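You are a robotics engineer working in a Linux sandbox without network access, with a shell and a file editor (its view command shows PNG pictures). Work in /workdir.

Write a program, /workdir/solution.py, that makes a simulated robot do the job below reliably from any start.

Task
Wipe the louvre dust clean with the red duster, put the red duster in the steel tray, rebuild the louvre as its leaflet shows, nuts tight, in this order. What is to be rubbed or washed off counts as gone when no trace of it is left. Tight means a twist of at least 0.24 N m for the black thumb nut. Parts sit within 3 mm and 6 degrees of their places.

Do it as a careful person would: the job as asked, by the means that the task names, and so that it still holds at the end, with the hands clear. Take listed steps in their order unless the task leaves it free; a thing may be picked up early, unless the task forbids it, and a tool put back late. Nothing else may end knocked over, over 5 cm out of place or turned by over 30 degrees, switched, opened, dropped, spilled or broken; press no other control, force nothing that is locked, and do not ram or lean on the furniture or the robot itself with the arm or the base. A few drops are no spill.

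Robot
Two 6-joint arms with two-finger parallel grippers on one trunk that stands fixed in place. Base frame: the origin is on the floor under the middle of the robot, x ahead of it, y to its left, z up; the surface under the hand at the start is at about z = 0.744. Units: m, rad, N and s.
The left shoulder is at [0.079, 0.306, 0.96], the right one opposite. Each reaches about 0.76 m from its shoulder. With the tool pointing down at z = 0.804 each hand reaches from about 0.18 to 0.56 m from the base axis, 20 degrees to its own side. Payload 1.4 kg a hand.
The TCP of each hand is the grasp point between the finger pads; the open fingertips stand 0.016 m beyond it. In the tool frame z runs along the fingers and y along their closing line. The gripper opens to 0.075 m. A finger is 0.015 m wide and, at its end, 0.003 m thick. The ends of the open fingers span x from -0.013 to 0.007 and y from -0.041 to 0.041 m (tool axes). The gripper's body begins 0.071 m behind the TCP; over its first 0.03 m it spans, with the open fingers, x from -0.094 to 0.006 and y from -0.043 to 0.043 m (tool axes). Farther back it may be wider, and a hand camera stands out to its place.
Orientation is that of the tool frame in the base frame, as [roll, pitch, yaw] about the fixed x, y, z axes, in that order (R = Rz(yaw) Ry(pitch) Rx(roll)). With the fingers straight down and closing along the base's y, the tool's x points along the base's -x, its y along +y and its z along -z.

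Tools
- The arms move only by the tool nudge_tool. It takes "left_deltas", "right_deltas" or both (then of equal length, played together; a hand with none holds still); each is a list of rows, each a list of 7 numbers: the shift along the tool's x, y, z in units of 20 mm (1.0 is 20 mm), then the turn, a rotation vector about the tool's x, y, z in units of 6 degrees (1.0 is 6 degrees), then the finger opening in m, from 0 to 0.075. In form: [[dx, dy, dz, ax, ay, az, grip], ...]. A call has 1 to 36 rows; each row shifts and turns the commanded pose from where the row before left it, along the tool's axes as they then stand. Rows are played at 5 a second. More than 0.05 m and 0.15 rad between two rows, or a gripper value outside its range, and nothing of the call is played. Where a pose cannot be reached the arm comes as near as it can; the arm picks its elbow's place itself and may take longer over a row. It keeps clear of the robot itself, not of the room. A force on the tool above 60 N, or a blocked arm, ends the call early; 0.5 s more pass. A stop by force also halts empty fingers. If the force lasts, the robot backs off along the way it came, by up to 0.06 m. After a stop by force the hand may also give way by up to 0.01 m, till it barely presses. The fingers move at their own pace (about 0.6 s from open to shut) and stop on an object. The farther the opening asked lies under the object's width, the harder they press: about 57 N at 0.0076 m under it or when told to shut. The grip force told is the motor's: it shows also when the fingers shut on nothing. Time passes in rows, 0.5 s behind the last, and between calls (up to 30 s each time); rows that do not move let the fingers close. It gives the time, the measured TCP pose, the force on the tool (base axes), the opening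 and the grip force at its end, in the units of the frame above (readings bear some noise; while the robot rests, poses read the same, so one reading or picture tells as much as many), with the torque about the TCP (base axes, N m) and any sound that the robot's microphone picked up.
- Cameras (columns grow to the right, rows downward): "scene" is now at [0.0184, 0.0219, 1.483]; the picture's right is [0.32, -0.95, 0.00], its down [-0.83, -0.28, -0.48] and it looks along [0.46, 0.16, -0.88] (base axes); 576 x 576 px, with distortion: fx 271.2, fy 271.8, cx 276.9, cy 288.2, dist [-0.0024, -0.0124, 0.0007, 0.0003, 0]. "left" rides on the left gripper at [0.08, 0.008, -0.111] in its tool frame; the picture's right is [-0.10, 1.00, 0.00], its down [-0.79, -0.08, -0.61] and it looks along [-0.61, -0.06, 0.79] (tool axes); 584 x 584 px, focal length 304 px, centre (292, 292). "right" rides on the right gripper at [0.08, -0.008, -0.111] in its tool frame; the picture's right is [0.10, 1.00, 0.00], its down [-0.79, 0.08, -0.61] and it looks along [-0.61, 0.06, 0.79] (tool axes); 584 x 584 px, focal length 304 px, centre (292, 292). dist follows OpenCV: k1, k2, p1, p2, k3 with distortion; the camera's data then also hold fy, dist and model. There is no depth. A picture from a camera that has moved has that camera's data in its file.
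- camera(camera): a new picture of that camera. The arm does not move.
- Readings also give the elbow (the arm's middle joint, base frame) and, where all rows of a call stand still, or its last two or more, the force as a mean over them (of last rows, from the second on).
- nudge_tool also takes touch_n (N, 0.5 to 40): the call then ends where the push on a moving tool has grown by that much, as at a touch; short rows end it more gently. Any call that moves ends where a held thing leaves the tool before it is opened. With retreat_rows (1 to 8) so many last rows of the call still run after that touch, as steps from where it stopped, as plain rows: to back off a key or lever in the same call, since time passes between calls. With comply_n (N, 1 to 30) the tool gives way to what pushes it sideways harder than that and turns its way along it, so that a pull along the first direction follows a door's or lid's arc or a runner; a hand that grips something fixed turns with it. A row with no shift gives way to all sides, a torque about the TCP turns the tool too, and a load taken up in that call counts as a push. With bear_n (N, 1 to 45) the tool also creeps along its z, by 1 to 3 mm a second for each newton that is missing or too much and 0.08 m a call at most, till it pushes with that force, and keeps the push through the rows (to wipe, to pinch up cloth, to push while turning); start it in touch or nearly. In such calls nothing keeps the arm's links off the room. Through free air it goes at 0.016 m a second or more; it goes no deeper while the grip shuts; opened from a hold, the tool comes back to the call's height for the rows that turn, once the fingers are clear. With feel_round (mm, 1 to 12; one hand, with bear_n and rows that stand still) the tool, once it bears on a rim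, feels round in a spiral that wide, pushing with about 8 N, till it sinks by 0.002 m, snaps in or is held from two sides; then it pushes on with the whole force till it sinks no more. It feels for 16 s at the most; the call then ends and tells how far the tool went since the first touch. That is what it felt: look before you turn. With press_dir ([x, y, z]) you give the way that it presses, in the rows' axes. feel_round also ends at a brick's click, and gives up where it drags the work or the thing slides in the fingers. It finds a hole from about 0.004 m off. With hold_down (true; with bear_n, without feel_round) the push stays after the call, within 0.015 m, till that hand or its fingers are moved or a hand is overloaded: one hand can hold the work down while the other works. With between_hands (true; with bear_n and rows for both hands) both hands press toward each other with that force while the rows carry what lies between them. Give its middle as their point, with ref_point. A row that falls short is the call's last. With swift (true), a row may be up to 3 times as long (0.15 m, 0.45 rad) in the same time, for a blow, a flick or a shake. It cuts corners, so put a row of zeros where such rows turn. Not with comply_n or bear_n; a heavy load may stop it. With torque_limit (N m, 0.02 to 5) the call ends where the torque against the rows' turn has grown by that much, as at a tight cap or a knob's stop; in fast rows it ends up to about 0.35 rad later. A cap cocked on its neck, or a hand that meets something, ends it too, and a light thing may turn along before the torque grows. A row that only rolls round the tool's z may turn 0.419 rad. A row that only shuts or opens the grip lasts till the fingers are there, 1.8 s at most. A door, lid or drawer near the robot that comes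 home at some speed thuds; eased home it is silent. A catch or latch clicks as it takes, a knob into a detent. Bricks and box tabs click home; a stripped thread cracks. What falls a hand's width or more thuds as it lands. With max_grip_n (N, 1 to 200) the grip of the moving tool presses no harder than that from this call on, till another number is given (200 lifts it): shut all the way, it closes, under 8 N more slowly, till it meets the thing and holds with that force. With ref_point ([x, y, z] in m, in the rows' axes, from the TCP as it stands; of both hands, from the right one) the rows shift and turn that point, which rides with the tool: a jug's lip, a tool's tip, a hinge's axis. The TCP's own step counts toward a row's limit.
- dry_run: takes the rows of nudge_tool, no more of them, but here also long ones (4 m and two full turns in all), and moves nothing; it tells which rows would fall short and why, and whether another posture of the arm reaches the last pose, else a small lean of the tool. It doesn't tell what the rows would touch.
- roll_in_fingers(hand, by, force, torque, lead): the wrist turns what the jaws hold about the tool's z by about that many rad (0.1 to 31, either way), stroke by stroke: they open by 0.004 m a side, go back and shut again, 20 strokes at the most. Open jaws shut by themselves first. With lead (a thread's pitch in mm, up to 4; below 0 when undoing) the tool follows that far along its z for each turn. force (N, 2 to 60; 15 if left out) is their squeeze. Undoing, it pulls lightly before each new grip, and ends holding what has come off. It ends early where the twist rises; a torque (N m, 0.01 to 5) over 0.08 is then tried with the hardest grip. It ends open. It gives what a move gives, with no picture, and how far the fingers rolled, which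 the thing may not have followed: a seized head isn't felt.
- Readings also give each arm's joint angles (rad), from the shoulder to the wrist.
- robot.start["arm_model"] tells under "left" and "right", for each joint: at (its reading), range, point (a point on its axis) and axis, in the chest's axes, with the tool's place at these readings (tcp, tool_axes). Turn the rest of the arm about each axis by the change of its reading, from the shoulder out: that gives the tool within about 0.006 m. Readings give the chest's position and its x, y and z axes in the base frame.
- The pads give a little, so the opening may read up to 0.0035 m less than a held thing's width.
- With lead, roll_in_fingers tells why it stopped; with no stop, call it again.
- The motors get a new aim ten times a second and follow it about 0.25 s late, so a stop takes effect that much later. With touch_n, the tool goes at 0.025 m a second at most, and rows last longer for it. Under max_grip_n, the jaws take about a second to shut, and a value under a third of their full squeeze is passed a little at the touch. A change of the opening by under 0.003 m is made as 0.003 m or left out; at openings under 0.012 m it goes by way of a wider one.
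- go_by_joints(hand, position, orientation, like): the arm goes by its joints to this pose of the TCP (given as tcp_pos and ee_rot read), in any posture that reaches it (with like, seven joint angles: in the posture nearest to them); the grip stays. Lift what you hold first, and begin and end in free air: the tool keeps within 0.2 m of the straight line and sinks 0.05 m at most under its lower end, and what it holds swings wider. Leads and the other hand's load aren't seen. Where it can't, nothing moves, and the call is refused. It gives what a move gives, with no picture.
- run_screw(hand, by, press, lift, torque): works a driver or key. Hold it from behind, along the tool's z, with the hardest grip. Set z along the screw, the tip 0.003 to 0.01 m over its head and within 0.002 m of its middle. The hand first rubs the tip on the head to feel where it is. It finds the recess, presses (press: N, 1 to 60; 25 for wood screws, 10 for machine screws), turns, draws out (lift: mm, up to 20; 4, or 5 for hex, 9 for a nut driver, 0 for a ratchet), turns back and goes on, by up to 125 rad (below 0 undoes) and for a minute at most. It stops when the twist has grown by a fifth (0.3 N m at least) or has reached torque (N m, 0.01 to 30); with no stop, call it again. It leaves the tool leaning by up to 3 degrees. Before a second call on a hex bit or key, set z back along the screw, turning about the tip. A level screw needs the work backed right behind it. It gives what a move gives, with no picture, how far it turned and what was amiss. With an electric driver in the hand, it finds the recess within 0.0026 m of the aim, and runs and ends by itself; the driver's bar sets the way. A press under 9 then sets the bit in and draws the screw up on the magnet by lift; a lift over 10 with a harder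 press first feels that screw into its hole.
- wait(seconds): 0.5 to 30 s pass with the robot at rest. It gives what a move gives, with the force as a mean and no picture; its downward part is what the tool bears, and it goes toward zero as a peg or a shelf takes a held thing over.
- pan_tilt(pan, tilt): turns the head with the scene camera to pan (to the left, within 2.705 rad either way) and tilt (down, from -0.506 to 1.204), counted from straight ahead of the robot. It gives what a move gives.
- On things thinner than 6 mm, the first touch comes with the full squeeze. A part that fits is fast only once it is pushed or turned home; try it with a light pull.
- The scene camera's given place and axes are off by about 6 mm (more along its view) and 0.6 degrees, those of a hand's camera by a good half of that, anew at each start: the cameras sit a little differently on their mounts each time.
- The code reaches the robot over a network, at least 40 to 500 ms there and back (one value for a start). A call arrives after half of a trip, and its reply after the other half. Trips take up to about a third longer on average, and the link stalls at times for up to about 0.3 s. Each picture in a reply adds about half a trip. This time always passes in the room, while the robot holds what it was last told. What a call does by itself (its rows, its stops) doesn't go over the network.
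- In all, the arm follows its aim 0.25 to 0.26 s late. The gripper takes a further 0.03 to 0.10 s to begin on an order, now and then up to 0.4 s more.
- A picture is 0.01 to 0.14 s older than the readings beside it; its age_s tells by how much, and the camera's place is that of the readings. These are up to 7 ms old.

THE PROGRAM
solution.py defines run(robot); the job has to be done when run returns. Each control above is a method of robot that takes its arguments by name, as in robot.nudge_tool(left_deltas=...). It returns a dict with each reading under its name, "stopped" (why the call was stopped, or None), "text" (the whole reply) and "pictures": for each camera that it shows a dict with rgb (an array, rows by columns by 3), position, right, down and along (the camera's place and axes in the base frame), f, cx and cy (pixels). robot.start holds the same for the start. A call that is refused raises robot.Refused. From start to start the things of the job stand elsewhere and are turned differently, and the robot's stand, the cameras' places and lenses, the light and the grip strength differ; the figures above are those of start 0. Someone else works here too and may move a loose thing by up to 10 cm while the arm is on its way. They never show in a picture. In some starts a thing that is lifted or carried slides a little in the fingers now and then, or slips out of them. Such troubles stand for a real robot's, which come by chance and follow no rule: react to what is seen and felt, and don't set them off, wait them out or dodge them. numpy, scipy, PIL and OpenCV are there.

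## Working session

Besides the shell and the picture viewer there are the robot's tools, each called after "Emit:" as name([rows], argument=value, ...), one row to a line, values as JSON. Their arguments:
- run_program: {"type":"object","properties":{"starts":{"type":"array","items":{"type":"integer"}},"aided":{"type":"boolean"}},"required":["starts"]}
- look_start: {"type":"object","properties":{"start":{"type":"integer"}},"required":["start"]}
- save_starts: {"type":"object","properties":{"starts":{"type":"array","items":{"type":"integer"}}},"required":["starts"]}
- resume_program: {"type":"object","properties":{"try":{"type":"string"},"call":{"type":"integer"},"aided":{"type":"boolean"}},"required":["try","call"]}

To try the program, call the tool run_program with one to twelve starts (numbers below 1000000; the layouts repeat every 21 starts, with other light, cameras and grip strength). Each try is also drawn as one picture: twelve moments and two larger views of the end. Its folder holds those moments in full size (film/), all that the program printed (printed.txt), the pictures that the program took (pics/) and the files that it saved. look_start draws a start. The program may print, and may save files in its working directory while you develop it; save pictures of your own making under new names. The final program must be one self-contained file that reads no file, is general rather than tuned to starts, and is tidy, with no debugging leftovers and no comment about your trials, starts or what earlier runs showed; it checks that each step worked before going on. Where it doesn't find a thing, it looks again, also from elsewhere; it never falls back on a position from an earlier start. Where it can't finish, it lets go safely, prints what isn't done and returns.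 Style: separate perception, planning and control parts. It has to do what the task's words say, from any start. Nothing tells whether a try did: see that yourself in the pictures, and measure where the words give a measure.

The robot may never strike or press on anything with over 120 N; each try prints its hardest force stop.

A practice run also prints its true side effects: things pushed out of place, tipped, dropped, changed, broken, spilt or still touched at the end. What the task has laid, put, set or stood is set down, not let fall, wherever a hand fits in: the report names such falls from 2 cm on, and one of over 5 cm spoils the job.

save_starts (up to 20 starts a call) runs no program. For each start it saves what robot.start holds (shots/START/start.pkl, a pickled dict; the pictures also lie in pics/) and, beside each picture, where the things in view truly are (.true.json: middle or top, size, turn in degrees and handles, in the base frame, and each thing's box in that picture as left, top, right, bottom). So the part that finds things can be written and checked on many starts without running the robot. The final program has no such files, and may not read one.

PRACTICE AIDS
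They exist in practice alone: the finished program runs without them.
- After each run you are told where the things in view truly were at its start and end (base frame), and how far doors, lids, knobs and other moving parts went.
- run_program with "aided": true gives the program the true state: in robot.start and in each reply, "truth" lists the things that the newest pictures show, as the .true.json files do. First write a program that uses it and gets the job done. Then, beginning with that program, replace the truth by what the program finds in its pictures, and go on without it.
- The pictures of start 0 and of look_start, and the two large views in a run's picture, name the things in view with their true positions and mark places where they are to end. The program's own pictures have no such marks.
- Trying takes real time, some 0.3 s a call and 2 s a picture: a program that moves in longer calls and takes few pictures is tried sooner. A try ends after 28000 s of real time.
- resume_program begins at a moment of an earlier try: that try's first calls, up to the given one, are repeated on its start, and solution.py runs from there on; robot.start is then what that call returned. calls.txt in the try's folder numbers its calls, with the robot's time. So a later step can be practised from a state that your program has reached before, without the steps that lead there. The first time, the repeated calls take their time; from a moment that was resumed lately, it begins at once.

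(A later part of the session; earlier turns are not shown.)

Emit:
run_program(starts=[112,115,117,118,131,134,135,136,137,138,139,140], aided=true)

```text
start 112: the program ran to its end; ended at 1478 s after 743 calls; force stops 0; side effects: none; picture: runs/039_start112/film.png
truly, at the start (base frame, m): red duster middle [0.56, -0.194, 0.756], its own corners [[0.51, -0.157, 0.739], [0.542, -0.217, 0.738], [0.604, -0.255, 0.738], [0.603, -0.162, 0.745]], 30% lying open; louvre dust middle [0.465, 0.074, 0.774], turned -77.0 degrees; steel tray top [0.492, -0.428, 0.741], turned -88.0 degrees; washed vane middle [0.221, 0.337, 0.758], turned -74.0 degrees; washed vane middle [0.228, 0.312, 0.758], turned -74.0 degrees; washed vane middle [0.235, 0.287, 0.758], turned -74.0 degrees; washed vane middle [0.242, 0.262, 0.758], turned -74.0 degrees; washed vane middle [0.25, 0.237, 0.758], turned -74.0 degrees; washed vane middle [0.377, -0.178, 0.758], turned -64.0 degrees; washed vane middle [0.388, -0.202, 0.758], turned -64.0 degrees; washed vane middle [0.399, -0.225, 0.758], turned -64.0 degrees; washed vane middle [0.411, -0.248, 0.758], turned -64.0 degrees; tie bar middle [0.577, 0.134, 0.745], turned 96.0 degrees; trim strip middle [0.286, 0.515, 0.752], turned 11.0 degrees; trim strip middle [0.298, 0.456, 0.752], turned 11.0 degrees; black thumb nut middle [0.405, 0.39, 0.744], turned 20.0 degrees
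truly, at the end (base frame, m): red duster middle [0.493, -0.424, 0.755], its own corners [[0.441, -0.368, 0.742], [0.438, -0.386, 0.754], [0.533, -0.471, 0.744], [0.508, -0.364, 0.768]], 32% lying open; steel tray top [0.492, -0.428, 0.741], turned -88.0 degrees; washed vane middle [0.31, 0.152, 0.76], turned -77.0 degrees; washed vane middle [0.317, 0.125, 0.76], turned -77.0 degrees; washed vane middle [0.323, 0.098, 0.76], turned -77.0 degrees; washed vane middle [0.33, 0.07, 0.76], turned -77.0 degrees; washed vane middle [0.336, 0.043, 0.76], turned -77.0 degrees; washed vane middle [0.343, 0.016, 0.76], turned -76.0 degrees; washed vane middle [0.349, -0.011, 0.76], turned -77.0 degrees; washed vane middle [0.355, -0.039, 0.76], turned -77.0 degrees; washed vane middle [0.362, -0.066, 0.76], turned -77.0 degrees; tie bar middle [0.335, 0.043, 0.774], turned 103.0 degrees; trim strip middle [0.422, 0.063, 0.776], turned -77.0 degrees; trim strip middle [0.251, 0.022, 0.776], turned -77.0 degrees; black thumb nut middle [0.455, -0.081, 0.786], turned -50.0 degrees; black thumb nut middle [0.387, 0.207, 0.786], turned -65.0 degrees

start 115: the program ran to its end; ended at 1727 s after 767 calls; force stops 0; side effects: none; picture: runs/039_start115/film.png
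truly, at the start (base frame, m): red duster middle [0.515, -0.155, 0.756], its own corners [[0.454, -0.097, 0.754], [0.47, -0.179, 0.744], [0.487, -0.244, 0.754], [0.605, -0.165, 0.747]], 43% lying open; louvre dust middle [0.554, 0.144, 0.779], turned -104.0 degrees; steel tray top [0.344, -0.277, 0.747], turned -90.0 degrees; washed vane middle [0.455, 0.492, 0.764], turned -99.0 degrees; washed vane middle [0.452, 0.467, 0.764], turned -99.0 degrees; washed vane middle [0.448, 0.441, 0.764], turned -99.0 degrees; washed vane middle [0.444, 0.415, 0.764], turned -99.0 degrees; washed vane middle [0.44, 0.39, 0.764], turned -99.0 degrees; washed vane middle [0.364, -0.058, 0.764], turned -102.0 degrees; washed vane middle [0.359, -0.083, 0.764], turned -102.0 degrees; washed vane middle [0.353, -0.109, 0.764], turned -102.0 degrees; washed vane middle [0.348, -0.134, 0.764], turned -102.0 degrees; tie bar middle [0.657, 0.202, 0.751], turned -103.0 degrees; trim strip middle [0.59, 0.633, 0.758], turned -11.0 degrees; trim strip middle [0.579, 0.574, 0.758], turned -11.0 degrees; black thumb nut middle [0.443, 0.192, 0.749], turned 83.0 degrees
truly, at the end (base frame, m): red duster middle [0.363, -0.264, 0.761], its own corners [[0.297, -0.22, 0.759], [0.347, -0.211, 0.748], [0.382, -0.332, 0.749], [0.391, -0.269, 0.751]], 24% lying open; steel tray top [0.344, -0.277, 0.747], turned -90.0 degrees; washed vane middle [0.452, 0.284, 0.766], turned -104.0 degrees; washed vane middle [0.446, 0.258, 0.766], turned -104.0 degrees; washed vane middle [0.438, 0.23, 0.766], turned -104.0 degrees; washed vane middle [0.431, 0.204, 0.766], turned -104.0 degrees; washed vane middle [0.425, 0.176, 0.766], turned -104.0 degrees; washed vane middle [0.419, 0.149, 0.766],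 turned -104.0 degrees; washed vane middle [0.412, 0.121, 0.766], turned -104.0 degrees; washed vane middle [0.406, 0.095, 0.766], turned -104.0 degrees; washed vane middle [0.397, 0.067, 0.766], turned -104.0 degrees; tie bar middle [0.424, 0.176, 0.78], turned 76.0 degrees; trim strip middle [0.339, 0.196, 0.782], turned -104.0 degrees; trim strip middle [0.509, 0.156, 0.782], turned -104.0 degrees; black thumb nut middle [0.474, 0.011, 0.791], turned 56.0 degrees; black thumb nut middle [0.375, 0.341, 0.791], turned -114.0 degrees

start 117: the program ran to its end; ended at 1776 s after 876 calls; force stops 0; side effects: none; picture: runs/039_start117/film.png
truly, at the start (base frame, m): red duster middle [0.709, -0.142, 0.751], its own corners [[0.623, -0.098, 0.769], [0.692, -0.176, 0.74], [0.661, -0.212, 0.736], [0.731, -0.139, 0.736]], 27% lying open; louvre dust middle [0.599, 0.079, 0.772], turned -79.0 degrees; steel tray top [0.547, -0.408, 0.739], turned -88.0 degrees; washed vane middle [0.419, 0.367, 0.756], turned -91.0 degrees; washed vane middle [0.419, 0.341, 0.756], turned -91.0 degrees; washed vane middle [0.418, 0.315, 0.756], turned -91.0 degrees; washed vane middle [0.418, 0.289, 0.756], turned -91.0 degrees; washed vane middle [0.418, 0.263, 0.756], turned -91.0 degrees; washed vane middle [0.474, -0.19, 0.756], turned -73.0 degrees; washed vane middle [0.482, -0.215, 0.756], turned -73.0 degrees; washed vane middle [0.489, -0.24, 0.756], turned -73.0 degrees; washed vane middle [0.497, -0.265, 0.756], turned -73.0 degrees; tie bar middle [0.68, 0.174, 0.743], turned 116.0 degrees; trim strip middle [0.434, 0.521, 0.75], turned 9.0 degrees; trim strip middle [0.444, 0.462, 0.75], turned 9.0 degrees; black thumb nut middle [0.472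, 0.021, 0.741], turned 100.0 degrees
truly, at the end (base frame, m): red duster middle [0.551, -0.417, 0.752], its own corners [[0.547, -0.356, 0.743], [0.515, -0.425, 0.758], [0.48, -0.439, 0.746], [0.559, -0.356, 0.74]], 24% lying open; steel tray top [0.547, -0.408, 0.739], turned -88.0 degrees; washed vane middle [0.447, 0.163, 0.758], turned -79.0 degrees; washed vane middle [0.451, 0.135, 0.758], turned -79.0 degrees; washed vane middle [0.458, 0.108, 0.758], turned -79.0 degrees; washed vane middle [0.464, 0.08, 0.758], turned -79.0 degrees; washed vane middle [0.467, 0.052, 0.758], turned -79.0 degrees; washed vane middle [0.473, 0.025, 0.758], turned -79.0 degrees; washed vane middle [0.479, -0.002, 0.758], turned -79.0 degrees; washed vane middle [0.485, -0.029, 0.758], turned -79.0 degrees; washed vane middle [0.491, -0.057, 0.758], turned -79.0 degrees; tie bar middle [0.468, 0.053, 0.772], turned 101.0 degrees; trim strip middle [0.382, 0.034, 0.774], turned -79.0 degrees; trim strip middle [0.554, 0.071, 0.774], turned -79.0 degrees; black thumb nut middle [0.583, -0.076, 0.783], turned 107.0 degrees; black thumb nut middle [0.353, 0.181, 0.783], turned -89.0 degrees

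start 118: the program ran to its end; ended at 1581 s after 774 calls; force stops 0; side effects: none; picture: runs/039_start118/film.png
truly, at the start (base frame, m): red duster middle [0.49, -0.432, 0.762], its own corners [[0.479, -0.394, 0.741], [0.42, -0.403, 0.746], [0.492, -0.489, 0.746], [0.521, -0.402, 0.748]], 22% lying open; louvre dust middle [0.479, -0.126, 0.777], turned -99.0 degrees; steel tray top [0.308, -0.564, 0.745], turned -80.0 degrees; washed vane middle [0.343, 0.228, 0.761], turned -96.0 degrees; washed vane middle [0.34, 0.202, 0.761], turned -96.0 degrees; washed vane middle [0.337, 0.176, 0.761], turned -96.0 degrees; washed vane middle [0.334, 0.151, 0.761], turned -96.0 degrees; washed vane middle [0.331, 0.125, 0.761], turned -96.0 degrees; washed vane middle [0.26, -0.325, 0.761], turned -101.0 degrees; washed vane middle [0.255, -0.35, 0.761], turned -101.0 degrees; washed vane middle [0.251, -0.376, 0.761], turned -101.0 degrees; washed vane middle [0.246, -0.401, 0.761], turned -101.0 degrees; tie bar middle [0.561, -0.162, 0.749], turned -99.0 degrees; trim strip middle [0.456, 0.33, 0.756], turned -5.0 degrees; trim strip middle [0.451, 0.27, 0.756], turned -5.0 degrees; black thumb nut middle [0.537, 0.423, 0.747], turned -156.0 degrees
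truly, at the end (base frame, m): red duster middle [0.315, -0.569, 0.762], its own corners [[0.311, -0.516, 0.745], [0.249, -0.509, 0.746], [0.291, -0.623, 0.76], [0.351, -0.564, 0.747]], 22% lying open; steel tray top [0.308, -0.564, 0.745], turned -80.0 degrees; washed vane middle [0.366, 0.004, 0.763], turned -99.0 degrees; washed vane middle [0.36, -0.023, 0.763], turned -99.0 degrees; washed vane middle [0.356, -0.05, 0.763], turned -99.0 degrees; washed vane middle [0.353, -0.079, 0.764], turned -99.0 degrees; washed vane middle [0.347, -0.106, 0.763], turned -99.0 degrees; washed vane middle [0.343, -0.134, 0.763], turned -99.0 degrees; washed vane middle [0.339, -0.161, 0.763], turned -99.0 degrees; washed vane middle [0.336, -0.189, 0.763], turned -99.0 degrees; washed vane middle [0.332, -0.217, 0.764], turned -99.0 degrees; tie bar middle [0.348, -0.106, 0.778], turned -98.0 degrees; trim strip middle [0.435, -0.12, 0.78], turned -99.0 degrees; trim strip middle [0.261, -0.094, 0.78], turned -99.0 degrees; black thumb nut middle [0.284, 0.054, 0.789], turned 167.0 degrees; black thumb nut middle [0.457, 0.027, 0.789], turned 155.0 degrees

start 131: the program ran to its end; ended at 1488 s after 683 calls; force stops 0; side effects: none; picture: runs/039_start131/film.png
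truly, at the start (base frame, m): red duster middle [0.548, 0.13, 0.76], its own corners [[0.467, 0.152, 0.758], [0.519, 0.087, 0.748], [0.565, 0.037, 0.758], [0.633, 0.162, 0.751]], 43% lying open; louvre dust middle [0.443, 0.412, 0.784], turned -76.0 degrees; steel tray top [0.415, -0.033, 0.751], turned -86.0 degrees; washed vane middle [0.236, 0.689, 0.768], turned -77.0 degrees; washed vane middle [0.242, 0.663, 0.768], turned -77.0 degrees; washed vane middle [0.248, 0.638, 0.768], turned -77.0 degrees; washed vane middle [0.253, 0.613, 0.768], turned -77.0 degrees; washed vane middle [0.259, 0.587, 0.768], turned -77.0 degrees; washed vane middle [0.363, 0.174, 0.768], turned -68.0 degrees; washed vane middle [0.372, 0.15, 0.768], turned -68.0 degrees; washed vane middle [0.382, 0.126, 0.768], turned -68.0 degrees; washed vane middle [0.392, 0.102, 0.768], turned -68.0 degrees; tie bar middle [0.581, 0.385, 0.755], turned -78.0 degrees; trim strip middle [0.246, 0.857, 0.762], turned 0.0 degrees; trim strip middle [0.246, 0.797, 0.762], turned 0.0 degrees; black thumb nut middle [0.406, 0.701, 0.753], turned -48.0 degrees
truly, at the end (base frame, m): red duster middle [0.426, -0.027, 0.768], its own corners [[0.441, 0.027, 0.783], [0.383, -0.008, 0.752], [0.43, -0.099, 0.752], [0.495, -0.012, 0.764]], 29% lying open; washed vane middle [0.288, 0.489, 0.77], turned -76.0 degrees; washed vane middle [0.295, 0.462, 0.77], turned -76.0 degrees; washed vane middle [0.301, 0.434, 0.77], turned -76.0 degrees; washed vane middle [0.308, 0.407, 0.77], turned -76.0 degrees; washed vane middle [0.315, 0.38, 0.77], turned -76.0 degrees; washed vane middle [0.32, 0.353, 0.77], turned -76.0 degrees; washed vane middle [0.328, 0.326, 0.77], turned -76.0 degrees; washed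 vane middle [0.335, 0.298, 0.77], turned -76.0 degrees; washed vane middle [0.342, 0.271, 0.77], turned -76.0 degrees; tie bar middle [0.314, 0.378, 0.784], turned 104.0 degrees; trim strip middle [0.229, 0.36, 0.786], turned 104.0 degrees; trim strip middle [0.399, 0.402, 0.786], turned 104.0 degrees; black thumb nut middle [0.264, 0.215, 0.795], turned -137.0 degrees; black thumb nut middle [0.434, 0.257, 0.795], turned -60.0 degrees; black thumb nut middle [0.363, 0.545, 0.795], turned 71.0 degrees

start 134: the program ran to its end; ended at 1480 s after 779 calls; force stops 0; side effects: none; picture: runs/039_start134/film.png
truly, at the start (base frame, m): red duster middle [0.556, -0.166, 0.751], its own corners [[0.514, -0.14, 0.735], [0.482, -0.171, 0.734], [0.519, -0.19, 0.736], [0.608, -0.193, 0.738]], 33% lying open; louvre dust middle [0.54, 0.153, 0.77], turned -103.0 degrees; steel tray top [0.268, -0.258, 0.738], turned -85.0 degrees; washed vane middle [0.473, 0.499, 0.755], turned -105.0 degrees; washed vane middle [0.466, 0.474, 0.755], turned -105.0 degrees; washed vane middle [0.459, 0.449, 0.755], turned -105.0 degrees; washed vane middle [0.452, 0.424, 0.755], turned -105.0 degrees; washed vane middle [0.445, 0.399, 0.755], turned -105.0 degrees; washed vane middle [0.327, -0.034, 0.755], turned -99.0 degrees; washed vane middle [0.323, -0.06, 0.755], turned -99.0 degrees; washed vane middle [0.319, -0.085, 0.755], turned -99.0 degrees; washed vane middle [0.315, -0.111, 0.755], turned -99.0 degrees; tie bar middle [0.634, 0.099, 0.742], turned 62.0 degrees; trim strip middle [0.586, 0.602, 0.749], turned -9.0 degrees; trim strip middle [0.577, 0.543, 0.749], turned -9.0 degrees; black thumb nut middle [0.375, 0.163, 0.74], turned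 -3.0 degrees
truly, at the end (base frame, m): red duster middle [0.277, -0.258, 0.753], its own corners [[0.282, -0.19, 0.757], [0.247, -0.207, 0.739], [0.285, -0.254, 0.739], [0.339, -0.286, 0.743]], 27% lying open; steel tray top [0.268, -0.258, 0.738], turned -85.0 degrees; washed vane middle [0.43, 0.265, 0.757], turned -103.0 degrees; washed vane middle [0.437, 0.292, 0.757], turned -103.0 degrees; washed vane middle [0.424, 0.238, 0.757], turned -103.0 degrees; washed vane middle [0.417, 0.211, 0.757], turned -103.0 degrees; washed vane middle [0.411, 0.183, 0.757], turned -103.0 degrees; washed vane middle [0.405, 0.156, 0.757], turned -103.0 degrees; washed vane middle [0.398, 0.129, 0.757], turned -103.0 degrees; washed vane middle [0.392, 0.102, 0.757], turned -103.0 degrees; washed vane middle [0.385, 0.074, 0.757], turned -103.0 degrees; tie bar middle [0.409, 0.183, 0.771], turned 77.0 degrees; trim strip middle [0.325, 0.203, 0.773], turned -103.0 degrees; trim strip middle [0.496, 0.163, 0.773], turned -103.0 degrees; black thumb nut middle [0.529, 0.308, 0.782], turned 22.0 degrees; black thumb nut middle [0.291, 0.059, 0.782], turned -105.0 degrees

start 135: the program ran to its end; ended at 1521 s after 702 calls; force stops 0; side effects: none; picture: runs/039_start135/film.png
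truly, at the start (base frame, m): red duster middle [0.606, 0.012, 0.757], its own corners [[0.584, 0.103, 0.739], [0.574, -0.017, 0.739], [0.664, -0.044, 0.74], [0.635, 0.027, 0.739]], 31% lying open; louvre dust middle [0.462, 0.335, 0.775], turned -84.0 degrees; steel tray top [0.361, -0.128, 0.742], turned -76.0 degrees; washed vane middle [0.257, 0.634, 0.759], turned -94.0 degrees; washed vane middle [0.255, 0.608, 0.759], turned -94.0 degrees; washed vane middle [0.253, 0.582, 0.759], turned -94.0 degrees; washed vane middle [0.251, 0.556, 0.759], turned -94.0 degrees; washed vane middle [0.249, 0.53, 0.759], turned -94.0 degrees; washed vane middle [0.317, 0.079, 0.759], turned -86.0 degrees; washed vane middle [0.319, 0.053, 0.759], turned -86.0 degrees; washed vane middle [0.321, 0.027, 0.759], turned -86.0 degrees; washed vane middle [0.323, 0.001, 0.759], turned -86.0 degrees; tie bar middle [0.563, 0.328, 0.746], turned -102.0 degrees; trim strip middle [0.361, 0.817, 0.753], turned -3.0 degrees; trim strip middle [0.358, 0.757, 0.753], turned -3.0 degrees; black thumb nut middle [0.359, 0.221, 0.745], turned 28.0 degrees
truly, at the end (base frame, m): red duster middle [0.35, -0.129, 0.762], its own corners [[0.393, -0.063, 0.75], [0.33, -0.115, 0.743], [0.357, -0.104, 0.743], [0.404, -0.186, 0.752]], 25% lying open; steel tray top [0.361, -0.128, 0.742], turned -76.0 degrees; washed vane middle [0.317, 0.432, 0.761], turned -84.0 degrees; washed vane middle [0.321, 0.404, 0.761], turned -84.0 degrees; washed vane middle [0.325, 0.376, 0.761], turned -84.0 degrees; washed vane middle [0.326, 0.349, 0.761], turned -84.0 degrees; washed vane middle [0.329, 0.321, 0.761], turned -84.0 degrees; washed vane middle [0.332, 0.293, 0.761], turned -84.0 degrees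; washed vane middle [0.336, 0.265, 0.761], turned -84.0 degrees; washed vane middle [0.339, 0.237, 0.761], turned -84.0 degrees; washed vane middle [0.342, 0.21, 0.761], turned -84.0 degrees; tie bar middle [0.329, 0.321, 0.775], turned 96.0 degrees; trim strip middle [0.243, 0.311, 0.777], turned -84.0 degrees; trim strip middle [0.417, 0.331, 0.777], turned 96.0 degrees; black thumb nut middle [0.401, 0.477, 0.787], turned 0.0 degrees; black thumb nut middle [0.432, 0.183, 0.787], turned -163.0 degrees

start 136: the program ran to its end; ended at 1784 s after 807 calls; force stops 0; side effects: none; picture: runs/039_start136/film.png
truly, at the start (base frame, m): red duster middle [0.515, -0.155, 0.756], its own corners [[0.454, -0.097, 0.754], [0.47, -0.179, 0.744], [0.487, -0.244, 0.754], [0.605, -0.165, 0.747]], 43% lying open; louvre dust middle [0.554, 0.144, 0.779], turned -104.0 degrees; steel tray top [0.344, -0.277, 0.747], turned -90.0 degrees; washed vane middle [0.455, 0.492, 0.764], turned -99.0 degrees; washed vane middle [0.452, 0.467, 0.764], turned -99.0 degrees; washed vane middle [0.448, 0.441, 0.764], turned -99.0 degrees; washed vane middle [0.444, 0.415, 0.764], turned -99.0 degrees; washed vane middle [0.44, 0.39, 0.764], turned -99.0 degrees; washed vane middle [0.364, -0.058, 0.764], turned -102.0 degrees; washed vane middle [0.359, -0.083, 0.764], turned -102.0 degrees; washed vane middle [0.353, -0.109, 0.764], turned -102.0 degrees; washed vane middle [0.348, -0.134, 0.764], turned -102.0 degrees; tie bar middle [0.657, 0.202, 0.751], turned -103.0 degrees; trim strip middle [0.59, 0.633, 0.758], turned -11.0 degrees; trim strip middle [0.579, 0.574, 0.758], turned -11.0 degrees; black thumb nut middle [0.443, 0.192, 0.749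], turned 83.0 degrees
truly, at the end (base frame, m): red duster middle [0.356, -0.279, 0.763], its own corners [[0.323, -0.22, 0.762], [0.269, -0.243, 0.762], [0.309, -0.251, 0.748], [0.362, -0.304, 0.748]], 22% lying open; steel tray top [0.344, -0.277, 0.747], turned -90.0 degrees; washed vane middle [0.452, 0.284, 0.766], turned -104.0 degrees; washed vane middle [0.446, 0.257, 0.766], turned -104.0 degrees; washed vane middle [0.439, 0.23, 0.766], turned -104.0 degrees; washed vane middle [0.432, 0.203, 0.766], turned -104.0 degrees; washed vane middle [0.425, 0.176, 0.766], turned -104.0 degrees; washed vane middle [0.419, 0.149, 0.766], turned -104.0 degrees; washed vane middle [0.412, 0.122, 0.766], turned -104.0 degrees; washed vane middle [0.405, 0.095, 0.766], turned -104.0 degrees; washed vane middle [0.397, 0.067, 0.766], turned -104.0 degrees; tie bar middle [0.424, 0.177, 0.78], turned -104.0 degrees; trim strip middle [0.341, 0.197, 0.782], turned -104.0 degrees; trim strip middle [0.51, 0.155, 0.782], turned -104.0 degrees; black thumb nut middle [0.474, 0.011, 0.791], turned 56.0 degrees; black thumb nut middle [0.375, 0.341, 0.791], turned -129.0 degrees

start 137: the program ran to its end; ended at 1500 s after 771 calls; force stops 0; side effects: none; picture: runs/039_start137/film.png
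truly, at the start (base frame, m): red duster middle [0.577, -0.028, 0.764], its own corners [[0.589, 0.031, 0.754], [0.53, 0.031, 0.746], [0.564, -0.08, 0.747], [0.64, 0.017, 0.749]], 27% lying open; louvre dust middle [0.521, 0.237, 0.782], turned -95.0 degrees; steel tray top [0.318, -0.22, 0.749], turned -91.0 degrees; washed vane middle [0.406, 0.577, 0.766], turned -93.0 degrees; washed vane middle [0.405, 0.551, 0.766], turned -93.0 degrees; washed vane middle [0.404, 0.525, 0.766], turned -93.0 degrees; washed vane middle [0.402, 0.499, 0.766], turned -93.0 degrees; washed vane middle [0.401, 0.473, 0.766], turned -93.0 degrees; washed vane middle [0.322, 0.018, 0.766], turned -93.0 degrees; washed vane middle [0.321, -0.008, 0.766], turned -93.0 degrees; washed vane middle [0.32, -0.034, 0.766], turned -93.0 degrees; washed vane middle [0.318, -0.059, 0.766], turned -93.0 degrees; tie bar middle [0.656, 0.35, 0.753], turned 81.0 degrees; trim strip middle [0.474, 0.682, 0.76], turned -5.0 degrees; trim strip middle [0.469, 0.622, 0.76], turned -5.0 degrees; black thumb nut middle [0.379, 0.261, 0.752], turned 121.0 degrees
truly, at the end (base frame, m): red duster middle [0.314, -0.218, 0.765], its own corners [[0.344, -0.204, 0.757], [0.326, -0.184, 0.752], [0.335, -0.174, 0.75], [0.349, -0.221, 0.755]], 21% lying open; steel tray top [0.318, -0.22, 0.749], turned -91.0 degrees; washed vane middle [0.395, 0.332, 0.768], turned -95.0 degrees; washed vane middle [0.398, 0.36, 0.768], turned -95.0 degrees; washed vane middle [0.393, 0.304, 0.768], turned -95.0 degrees; washed vane middle [0.391, 0.276, 0.768], turned -95.0 degrees; washed vane middle [0.389, 0.248, 0.768], turned -95.0 degrees; washed vane middle [0.387, 0.22, 0.768], turned -95.0 degrees; washed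 vane middle [0.384, 0.192, 0.768], turned -95.0 degrees; washed vane middle [0.382, 0.164, 0.768], turned -95.0 degrees; washed vane middle [0.38, 0.137, 0.768], turned -95.0 degrees; tie bar middle [0.388, 0.249, 0.782], turned -95.0 degrees; trim strip middle [0.475, 0.242, 0.784], turned -94.0 degrees; trim strip middle [0.301, 0.254, 0.784], turned -95.0 degrees; black thumb nut middle [0.487, 0.388, 0.794], turned 139.0 degrees; black thumb nut middle [0.463, 0.093, 0.794], turned 11.0 degrees

start 138: the program ran to its end; ended at 1847 s after 1002 calls; force stops 0; side effects: none; picture: runs/039_start138/film.png
truly, at the start (base frame, m): red duster middle [0.709, -0.143, 0.751], its own corners [[0.623, -0.098, 0.769], [0.692, -0.176, 0.74], [0.661, -0.212, 0.736], [0.731, -0.139, 0.736]], 27% lying open; louvre dust middle [0.599, 0.078, 0.772], turned -79.0 degrees; steel tray top [0.547, -0.408, 0.739], turned -88.0 degrees; washed vane middle [0.419, 0.366, 0.756], turned -91.0 degrees; washed vane middle [0.419, 0.34, 0.756], turned -91.0 degrees; washed vane middle [0.419, 0.314, 0.756], turned -91.0 degrees; washed vane middle [0.418, 0.288, 0.756], turned -91.0 degrees; washed vane middle [0.418, 0.262, 0.756], turned -91.0 degrees; washed vane middle [0.474, -0.19, 0.756], turned -73.0 degrees; washed vane middle [0.482, -0.215, 0.756], turned -73.0 degrees; washed vane middle [0.489, -0.24, 0.756], turned -73.0 degrees; washed vane middle [0.496, -0.265, 0.756], turned -73.0 degrees; tie bar middle [0.681, 0.174, 0.743], turned 116.0 degrees; trim strip middle [0.434, 0.521, 0.75], turned 9.0 degrees; trim strip middle [0.444, 0.462, 0.75], turned 9.0 degrees; black thumb nut middle [0.472, 0.02, 0.741], turned 100.0 degrees
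truly, at the end (base frame, m): red duster middle [0.555, -0.39, 0.752], its own corners [[0.538, -0.372, 0.74], [0.535, -0.417, 0.755], [0.49, -0.409, 0.743], [0.543, -0.39, 0.74]], 23% lying open; steel tray top [0.547, -0.408, 0.739], turned -88.0 degrees; washed vane middle [0.447, 0.162, 0.758], turned -79.0 degrees; washed vane middle [0.452, 0.135, 0.758], turned -79.0 degrees; washed vane middle [0.469, 0.053, 0.758], turned -79.0 degrees; washed vane middle [0.458, 0.108, 0.758], turned -79.0 degrees; washed vane middle [0.462, 0.08, 0.758], turned -79.0 degrees; washed vane middle [0.473, 0.025, 0.758], turned -79.0 degrees; washed vane middle [0.479, -0.002, 0.758], turned -79.0 degrees; washed vane middle [0.485, -0.03, 0.758], turned -79.0 degrees; washed vane middle [0.491, -0.057, 0.758], turned -79.0 degrees; tie bar middle [0.467, 0.054, 0.772], turned 101.0 degrees; trim strip middle [0.383, 0.034, 0.774], turned -79.0 degrees; trim strip middle [0.554, 0.068, 0.774], turned -79.0 degrees; black thumb nut middle [0.353, 0.18, 0.783], turned 114.0 degrees; black thumb nut middle [0.583, -0.076, 0.783], turned -86.0 degrees

start 139: the program ran to its end; ended at 1534 s after 723 calls; force stops 0; side effects: none; picture: runs/039_start139/film.png
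truly, at the start (base frame, m): red duster middle [0.49, -0.432, 0.762], its own corners [[0.479, -0.394, 0.741], [0.42, -0.403, 0.746], [0.492, -0.489, 0.746], [0.521, -0.402, 0.748]], 22% lying open; louvre dust middle [0.479, -0.126, 0.777], turned -99.0 degrees; steel tray top [0.308, -0.564, 0.745], turned -80.0 degrees; washed vane middle [0.343, 0.228, 0.761], turned -96.0 degrees; washed vane middle [0.34, 0.202, 0.761], turned -96.0 degrees; washed vane middle [0.337, 0.176, 0.761], turned -96.0 degrees; washed vane middle [0.334, 0.151, 0.761], turned -96.0 degrees; washed vane middle [0.331, 0.125, 0.761], turned -96.0 degrees; washed vane middle [0.26, -0.325, 0.761], turned -101.0 degrees; washed vane middle [0.255, -0.35, 0.761], turned -101.0 degrees; washed vane middle [0.251, -0.376, 0.761], turned -101.0 degrees; washed vane middle [0.246, -0.401, 0.761], turned -101.0 degrees; tie bar middle [0.561, -0.162, 0.749], turned -99.0 degrees; trim strip middle [0.456, 0.33, 0.756], turned -5.0 degrees; trim strip middle [0.451, 0.27, 0.756], turned -5.0 degrees; black thumb nut middle [0.537, 0.423, 0.747], turned -156.0 degrees
truly, at the end (base frame, m): red duster middle [0.316, -0.573, 0.765], its own corners [[0.305, -0.54, 0.746], [0.262, -0.519, 0.749], [0.29, -0.626, 0.764], [0.34, -0.556, 0.749]], 21% lying open; steel tray top [0.308, -0.564, 0.745], turned -80.0 degrees; washed vane middle [0.365, 0.005, 0.763], turned -99.0 degrees; washed vane middle [0.36, -0.023, 0.763], turned -99.0 degrees; washed vane middle [0.357, -0.051, 0.763], turned -99.0 degrees; washed vane middle [0.353, -0.079, 0.763], turned -99.0 degrees; washed vane middle [0.348, -0.106, 0.763], turned -99.0 degrees; washed vane middle [0.345, -0.133, 0.763], turned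 -99.0 degrees; washed vane middle [0.341, -0.161, 0.763], turned -99.0 degrees; washed vane middle [0.336, -0.189, 0.763], turned -99.0 degrees; washed vane middle [0.332, -0.217, 0.763], turned -99.0 degrees; tie bar middle [0.348, -0.106, 0.778], turned -98.0 degrees; trim strip middle [0.436, -0.118, 0.78], turned -99.0 degrees; trim strip middle [0.261, -0.094, 0.78], turned -99.0 degrees; black thumb nut middle [0.284, 0.054, 0.789], turned 160.0 degrees; black thumb nut middle [0.457, 0.027, 0.789], turned 152.0 degrees

start 140: the program ran to its end; ended at 1369 s after 696 calls; force stops 0; side effects: none; picture: runs/039_start140/film.png
truly, at the start (base frame, m): red duster middle [0.599, 0.096, 0.765], its own corners [[0.571, 0.127, 0.748], [0.526, 0.045, 0.747], [0.642, 0.025, 0.747], [0.649, 0.137, 0.748]], 32% lying open; louvre dust middle [0.508, 0.348, 0.783], turned -86.0 degrees; steel tray top [0.389, -0.114, 0.75], turned -72.0 degrees; washed vane middle [0.303, 0.661, 0.767], turned -83.0 degrees; washed vane middle [0.306, 0.635, 0.767], turned -83.0 degrees; washed vane middle [0.309, 0.609, 0.767], turned -83.0 degrees; washed vane middle [0.312, 0.584, 0.767], turned -83.0 degrees; washed vane middle [0.315, 0.558, 0.767], turned -83.0 degrees; washed vane middle [0.352, 0.096, 0.767], turned -87.0 degrees; washed vane middle [0.353, 0.07, 0.767], turned -87.0 degrees; washed vane middle [0.354, 0.044, 0.767], turned -87.0 degrees; washed vane middle [0.356, 0.018, 0.767], turned -87.0 degrees; tie bar middle [0.569, 0.302, 0.754], turned -89.0 degrees; trim strip middle [0.395, 0.781, 0.761], turned 4.0 degrees; trim strip middle [0.399, 0.722, 0.761], turned 4.0 degrees; black thumb nut middle [0.366, 0.421, 0.753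], turned -70.0 degrees
truly, at the end (base frame, m): red duster middle [0.397, -0.117, 0.768], its own corners [[0.374, -0.059, 0.752], [0.324, -0.146, 0.751], [0.461, -0.112, 0.751], [0.452, -0.121, 0.751]], 28% lying open; steel tray top [0.389, -0.114, 0.75], turned -72.0 degrees; washed vane middle [0.37, 0.422, 0.769], turned -86.0 degrees; washed vane middle [0.368, 0.45, 0.769], turned -86.0 degrees; washed vane middle [0.372, 0.395, 0.769], turned -86.0 degrees; washed vane middle [0.374, 0.367, 0.769], turned -86.0 degrees; washed vane middle [0.375, 0.339, 0.769], turned -86.0 degrees; washed vane middle [0.377, 0.311, 0.769], turned -86.0 degrees; washed vane middle [0.38, 0.283, 0.769], turned -86.0 degrees; washed vane middle [0.382, 0.255, 0.769], turned -86.0 degrees; washed vane middle [0.383, 0.227, 0.769], turned -86.0 degrees; tie bar middle [0.375, 0.337, 0.783], turned -86.0 degrees; trim strip middle [0.463, 0.346, 0.785], turned 94.0 degrees; trim strip middle [0.289, 0.334, 0.785], turned 94.0 degrees; black thumb nut middle [0.452, 0.493, 0.795], turned -55.0 degrees; black thumb nut middle [0.299, 0.185, 0.795], turned 20.0 degrees
```

```bash
cd /workdir && ./sm 039 | sed -E 's/ (v[2-9]|parts|tray|reach|off)@[0-9]+//g' | cut -c1-900; cat runs/039*/printed.txt | head; ls keep | tail -3; df -h /workdir | tail -1
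```

```text
039_start112 opening@63 v1@87 bar@332 <372 !nut is not where it was see> s1@392 s2@426 n1@461 <467 HUNT nut [458.2 215.3 -22.5> <474 HUNT nut [520.3 -614.5 -21.2> <480 HUNT nut [287.6 -598.2 -21 0> <485 !nut is not where it was see> <492 HUNT nut [-157.5 -527.4 -21.> n2@550 n3@612 <617 !nut is not where it was see> <623 HUNT nut [143.8 -597.7 -21.1> n4@686 finish@742 <743 END t 1477.8 real 1704 left> 

039_start115 opening@49 v1@93 bar@335 s1@400 s2@439 <479 !strip nogo> n1@514 n2@572 n3@632 <658 !nut nogo> n4@705 finish@766 <767 END t 1727.1 real 1844 left> 

039_start117 <18 drag right [209.2 -242.4 -22> <31 drag right [175.7 -247.5 -21> opening@71 v1@123 bar@370 <385 held UNSEEN fit 31/48/164 [0> <393 !tie bar does not sit in fin> <400 HUNT tie bar [232.9 78.1 -17> <425 !tie bar nogo> <432 held UNSEEN fit 28/46/164 [-> <443 !tie bar nogo> s1@490 s2@531 n1@571 n2@627 n3@720 <742 !nut nogo> n4@792 finish@875 <876 END t 1776.4 real 2128 left> 

039_start118 opening@48 v1@54 <278 MOVED vane [-57 -304] by [0> <307 MOVED vane [-57 -311] by [-> bar@327 <349 !tie bar nogo> <399 MOVED bar [-0 2] by [12 -0> <401 MOVED bar [12 2] by [-10 0> <443 drag left [178 301.5 72.8] y> s1@455 <493 HUNT strip [87.5 0 6 90 ] (a> s2@493 n1@523 n2@584 <590 !nut is not where it was see> <596 HUNT nut [142.6 -242 -23.2 -> n3@651 n4@708 <741 HUNT nut [-87.5 -148.5 19 0> finish@773 <774 END t 1581.3 real 1999 left> 

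039_start131 opening@46 v1@88 bar@327 s1@368 s2@402 n1@450 n2@515 n3@570 n4@626 finish@682 <683 END t 1487.5 real 1599 left> 

039_start134 opening@44 v1@86 bar@319 <355 !tie bar nogo> s1@416 s2@451 n1@481 <503 !nut nogo> n2@597 n3@662 n4@717 finish@778 <779 END t 1480.2 real 1672 left> 

039_start135 opening@48 v1@72 bar@336 s1@375 s2@412 n1@460 n2@523 n3@579 n4@640 finish@701 <702 END t 1520.7 real 1766 left> 

039_start136 opening@62 v1@106 bar@342 <349 MOVED bar [217 77] by [7 -1> <378 LOST tie bar 0.0 [-39 -1 66> <378 !LEFT TOOL> <386 HUNT tie bar [-38.5 -1.5 0 9> s1@426 s2@463 <494 !strip nogo> n1@565 n2@626 n3@687 n4@747 finish@806 <807 END t 1783.4 real 2087 left> 

039_start137 opening@46 <70 !nohand nut> v1@76 bar@326 s1@365 s2@403 n1@436 <442 HUNT nut [41 -126 -22.8 0 ]> n2@499 <526 !nut nogo> n3@608 n4@714 finish@770 <771 END t 1500.3 real 1785 left> 

039_start138 <18 drag right [210.1 -245 -22.1> opening@55 v1@107 bar@344 <359 held UNSEEN fit 26/43/164 [0> <367 !tie bar does not sit in fin> <374 HUNT tie bar [232.5 77.7 -18> <402 !tie bar nogo> s1@462 <497 HUNT strip [87.5 0 6 90 ] (a> s2@497 n1@529 <555 !nut nogo> n2@621 n3@735 n4@793 <892 HUNT nut [-87.5 -148.5 19 0> <892 !nut unseen> <904 HUNT nut [-87.5 -148.5 19 0> <919 held UNSEEN fit 18/31/44 [-0> <927 !nut nogo> <934 held UNSEEN fit 18/31/44 [-0> <942 !nut nogo> <949 held UNSEEN fit 12/31/44 [-0> <988 HUNT nut [-87.5 -148.5 19 0> <988 !nut unseen> <1000 HUNT nut [-87.5 -148.5 19 0> <1002 !nohand nut> <1002 SKIPPED nohand nut> finish@1002 <1002 END t 1846.5 real 2239 left> 

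039_start139 opening@40 v1@46 bar@299 <367 drag left [174.4 299 72.3] y> s1@382 s2@432 n1@470 n2@528 n3@588 <613 !nut nogo> n4@667 finish@722 <723 END t 1533.9 real 1800 left> 

039_start140 opening@47 v1@89 <89 !nohand vane> bar@321 s1@357 s2@398 n1@432 <439 !fingers did not get nut> <447 HUNT nut [99.8 238.2 -23.7 2> n2@512 n3@580 n4@637 finish@695 <696 END t 1369.1 real 1640 left> 

033_start129
033_start131
033_start133
/dev/vda        252G   21G   61G  26% /
```

```bash
cd /workdir && cp -r runs/039* keep/ && ./lg 039_start138 793 1002 | cut -c1-220
```

```text
793  seen [0 0.1]
793 sits True ['true' ([-86.5 151.1 11.0] 0)]
793 == fitting and tightening nut 4 t 1503.6 real 1914
796 stock nut(262277) [1 1 0 0 0 1]
796 grasp left 0.7 [255 276.5 -19.4] yaw 0.0 tilt 35.0 roll 0.0 -> [-90.9 -142.7 24.5] yaw -60.0 tilt 35.0 roll 0.0 |[0.7 -0.3 3] 1.7 |[1.4 -0.4 3.2] 3.9
801 fingers 0.023 33.3
806 held True fit 32/34/44 [0 -0.2 0 2.8 -0.5 1.1] ['true' ([86.4 -146.5 11.0] 0)] mine [-85.2 -147.8 37.7 -59.7]
811  poise [0 -0.1 -0.7 3.3] |[2 -4.2 6.3] 2.0
812 comb 4.0 |[2.2 -4.8 6.3] 1.8 |[0 -2.3 -0.5] 0.0 |[2.6 0.4 -0.2] -1.2 |[-0.6 -2 -0.8] -0.1
818 caught False
818 in False nut [1.5 -1.5 10.6]
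818 TROUBLE the thumb nut does not go into its seat |[-0.4 0.3 -2.5] -1.1
823 held True fit 34/34/44 [0 -0.2 0 -0.7 -0.1 0.5] ['true' ([86.4 -146.5 11.0] 0)] mine [-91.5 -148.7 36.7 -60.3]
834  poise [0 0.8 -1.2 0.2] |[1.8 -3.5 5.3] 1.2
835 comb 4.0 |[0.5 -3.7 6.8] 2.5 |[-1.9 -2.3 -0.2] 0.1 |[0.4 -0.8 -0.7] -0.2 |[-2.9 -1.9 -0.8] 0.6
841 caught False
841 in False nut [0.2 -3.6 11]
841 TROUBLE the thumb nut does not go into its seat |[-1.5 0.3 -2.5] -1.8
846 held True fit 34/34/44 [0 -0.3 0 -1.1 0 0.4] ['true' ([-86.5 151.1 11.0] 0)] mine [-132.7 0.9 -6.4 -30.4] |[-1 2.1 0.6] 7.6
853 stock nut(-1325) [1 1 0 0 0 1]
853 grasp left 0.54 [-136.6 6.3 -18.9] yaw -15.0 tilt 25.0 roll 0.0 -> [-90.1 -144.1 25] yaw -60.0 tilt 25.0 roll 0.0 |[-0.9 -0.7 1.8] 8.4
857 fingers 0.0217 33.7
862 held True fit 32/32/44 [0 0.4 0 1.5 -0.4 -0.3] ['true' ([86.4 -146.5 11.0] 0)] mine [-85.2 -148.9 38.1 -59.6]
868  poise [0.1 0.1 -0.6 -0.5] |[1.7 -2.2 6.4] 2.3
869 comb 4.0 |[-1.2 -1.8 7.5] 3.5 |[-4.4 -5.3 -1] 0.9 |[2.4 0.7 -0.8] -0.5 |[-1.8 -1.8 -1.2] 2.2
875 caught True
875 in True nut [0.7 -2.5 11.3] |[-1.6 -2 8.1] 7.4 |[-2.5 -4.1 8.1] 4.7
886  seen False
892 HUNT thumb nut [-87.5 -148.5 19 0] (array([-94.5 -153.1 19.6 -0]) array([0. -0. 1])) ['true' ([86.4 -146.5 11.0] 0)]
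892  seen False
892 sits False ['true' ([86.4 -146.5 11.0] 0)]
892 TROUBLE the thumb nut is not seen down in its seat
898  seen False
904 HUNT thumb nut [-87.5 -148.5 19 0] (array([-95  -154.4 19.3 0]) array([0. 0. 1])) ['true' ([86.4 -146.5 11.0] 0)]
904  seen False
904 sits False ['true' ([86.4 -146.5 11.0] 0)]
908 grasp right 0.91 [-98 -158.4 25.3] yaw 45.0 tilt 35.0 roll -0.0 -> [-94 -150.2 24.5] yaw 15.0 tilt 35.0 roll 0.0 |[-1.8 -0.2 -1.7] 2.3
912 fingers 0.0241 31.9
919 held UNSEEN fit 18/31/44 [0 -0.2 0 2.9 -0.1 0.7] ['true' ([86.4 -146.5 11.0] 0)] mine [-90.2 -149.8 45.1 15]
923  poise [0 0.4 -0.5 -0.8] |[1.2 0.3 8.2] 10.7
924 comb 4.0 |[-2 -1.5 -0.9] 0.8
927 in False nut [-5.9 4.4 3.1]
927 TROUBLE the thumb nut does not go into its seat |[-0.5 -0.5 -0.3] -1.9
934 held UNSEEN fit 18/31/44 [0 -0.1 0 3.3 0 0.7] ['true' ([86.4 -146.5 11.0] 0)] mine [-88.2 -148.9 44.2 15]
938  poise [-0.1 0.3 -0.2 0.9] |[0.1 0.1 8] 6.3
939 comb 4.0 |[-0.5 -1.3 -1.4] -1.0
942 in False nut [-5.1 3.5 2.5]
942 TROUBLE the thumb nut does not go into its seat |[0.6 -0.7 0.3] -0.6
949 held UNSEEN fit 12/31/44 [0 0 0 3 -0.1 0.6] ['true' ([-86.5 151.1 11.0] 0)] mine [-130.1 -62 0.8 29.7] |[1.6 -0.8 2.3] 5.2
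956 stock nut(-126-61) [1 1 0 0 0 1]
956 grasp right 0.49 [-131.2 -60.9 -16.8] yaw 0.0 tilt 25.0 roll 0.0 -> [-92.4 -149.8 25] yaw 15.0 tilt 25.0 roll 0.0 |[-0.8 -0.5 -0.6] 1.5
960 fingers 0.0217 33.1
965 held True fit 14/28/44 [0 -0.1 0 0.5 0.2 0.3] ['true' ([86.4 -146.5 11.0] 0)] mine [-88.6 -145.7 37.4 15.3]
969  poise [0 0.3 0.1 -0.4] |[0.1 0.5 8.3] 10.3
970 comb 4.0 |[-0.6 -0.3 -0.3] 0.3
973 in True nut [-3.5 4.5 3.7] |[-2.6 0.3 -1.3] 0.0
982  seen False
988 HUNT thumb nut [-87.5 -148.5 19 0] False ['true' ([86.4 -146.5 11.0] 0)]
988  seen False
988 sits False ['true' ([86.4 -146.5 11.0] 0)]
988 TROUBLE the thumb nut is not seen down in its seat
994  seen False
1000 HUNT thumb nut [-87.5 -148.5 19 0] False ['true' ([86.4 -146.5 11.0] 0)]
1000  seen False
1000 sits False ['true' ([86.4 -146.5 11.0] 0)]
1002 stock nut(547314) [1 1 0 0 0 1]
1002 TROUBLE no hand can get at the thumb nut
1002 SKIPPED no hand can get at the thumb nut
1002 PRINT Not done: fitting and tightening nut 4 as no hand can get at the thumb nut.
1002 == finish t 1846.5 real 2238
1002 END t 1846.5 real 2239 left 0
```

```bash
cd /workdir && ls runs/039_start138/pics | grep png | tail -42 | tr '\n' ' '; cat dev/t29.py; cd dev; python t29.py 480 4 039_start138 806,823,862,884,886,890,919,965,980,982,984,986
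```

```text
634_left.png 637_left.png 674_left.png 677_left.png 680_left.png 689_left.png 697_right.png 708_right.png 729_right.png 750_right.png 753_right.png 756_right.png 792_right.png 795_right.png 799_left.png 808_left.png 819_left.png 822_left.png 825_left.png 852_left.png 855_left.png 858_left.png 868_left.png 886_left.png 909_left.png 916_left.png 926_left.png 947_left.png 950_left.png 952_left.png 954_left.png 956_left.png 959_left.png 962_left.png 964_left.png 966_left.png 968_left.png 973_right.png 982_right.png 984_right.png 997_right.png 999_right.png from dv import *
ims=[]
for run,ns in zip(sys.argv[3::2],sys.argv[4::2]):
    for r in data(run)['pics']:
        if r['n'] in eval(f'[{ns}]'): ims.append(label(cv2.resize(canvas(getpic(run,r),blind=True),(int(sys.argv[1]),)*2,interpolation=cv2.INTER_AREA),f"{run[-2:]} {r['n']}"))
sheet(ims,'a',int(sys.argv[2]))
```

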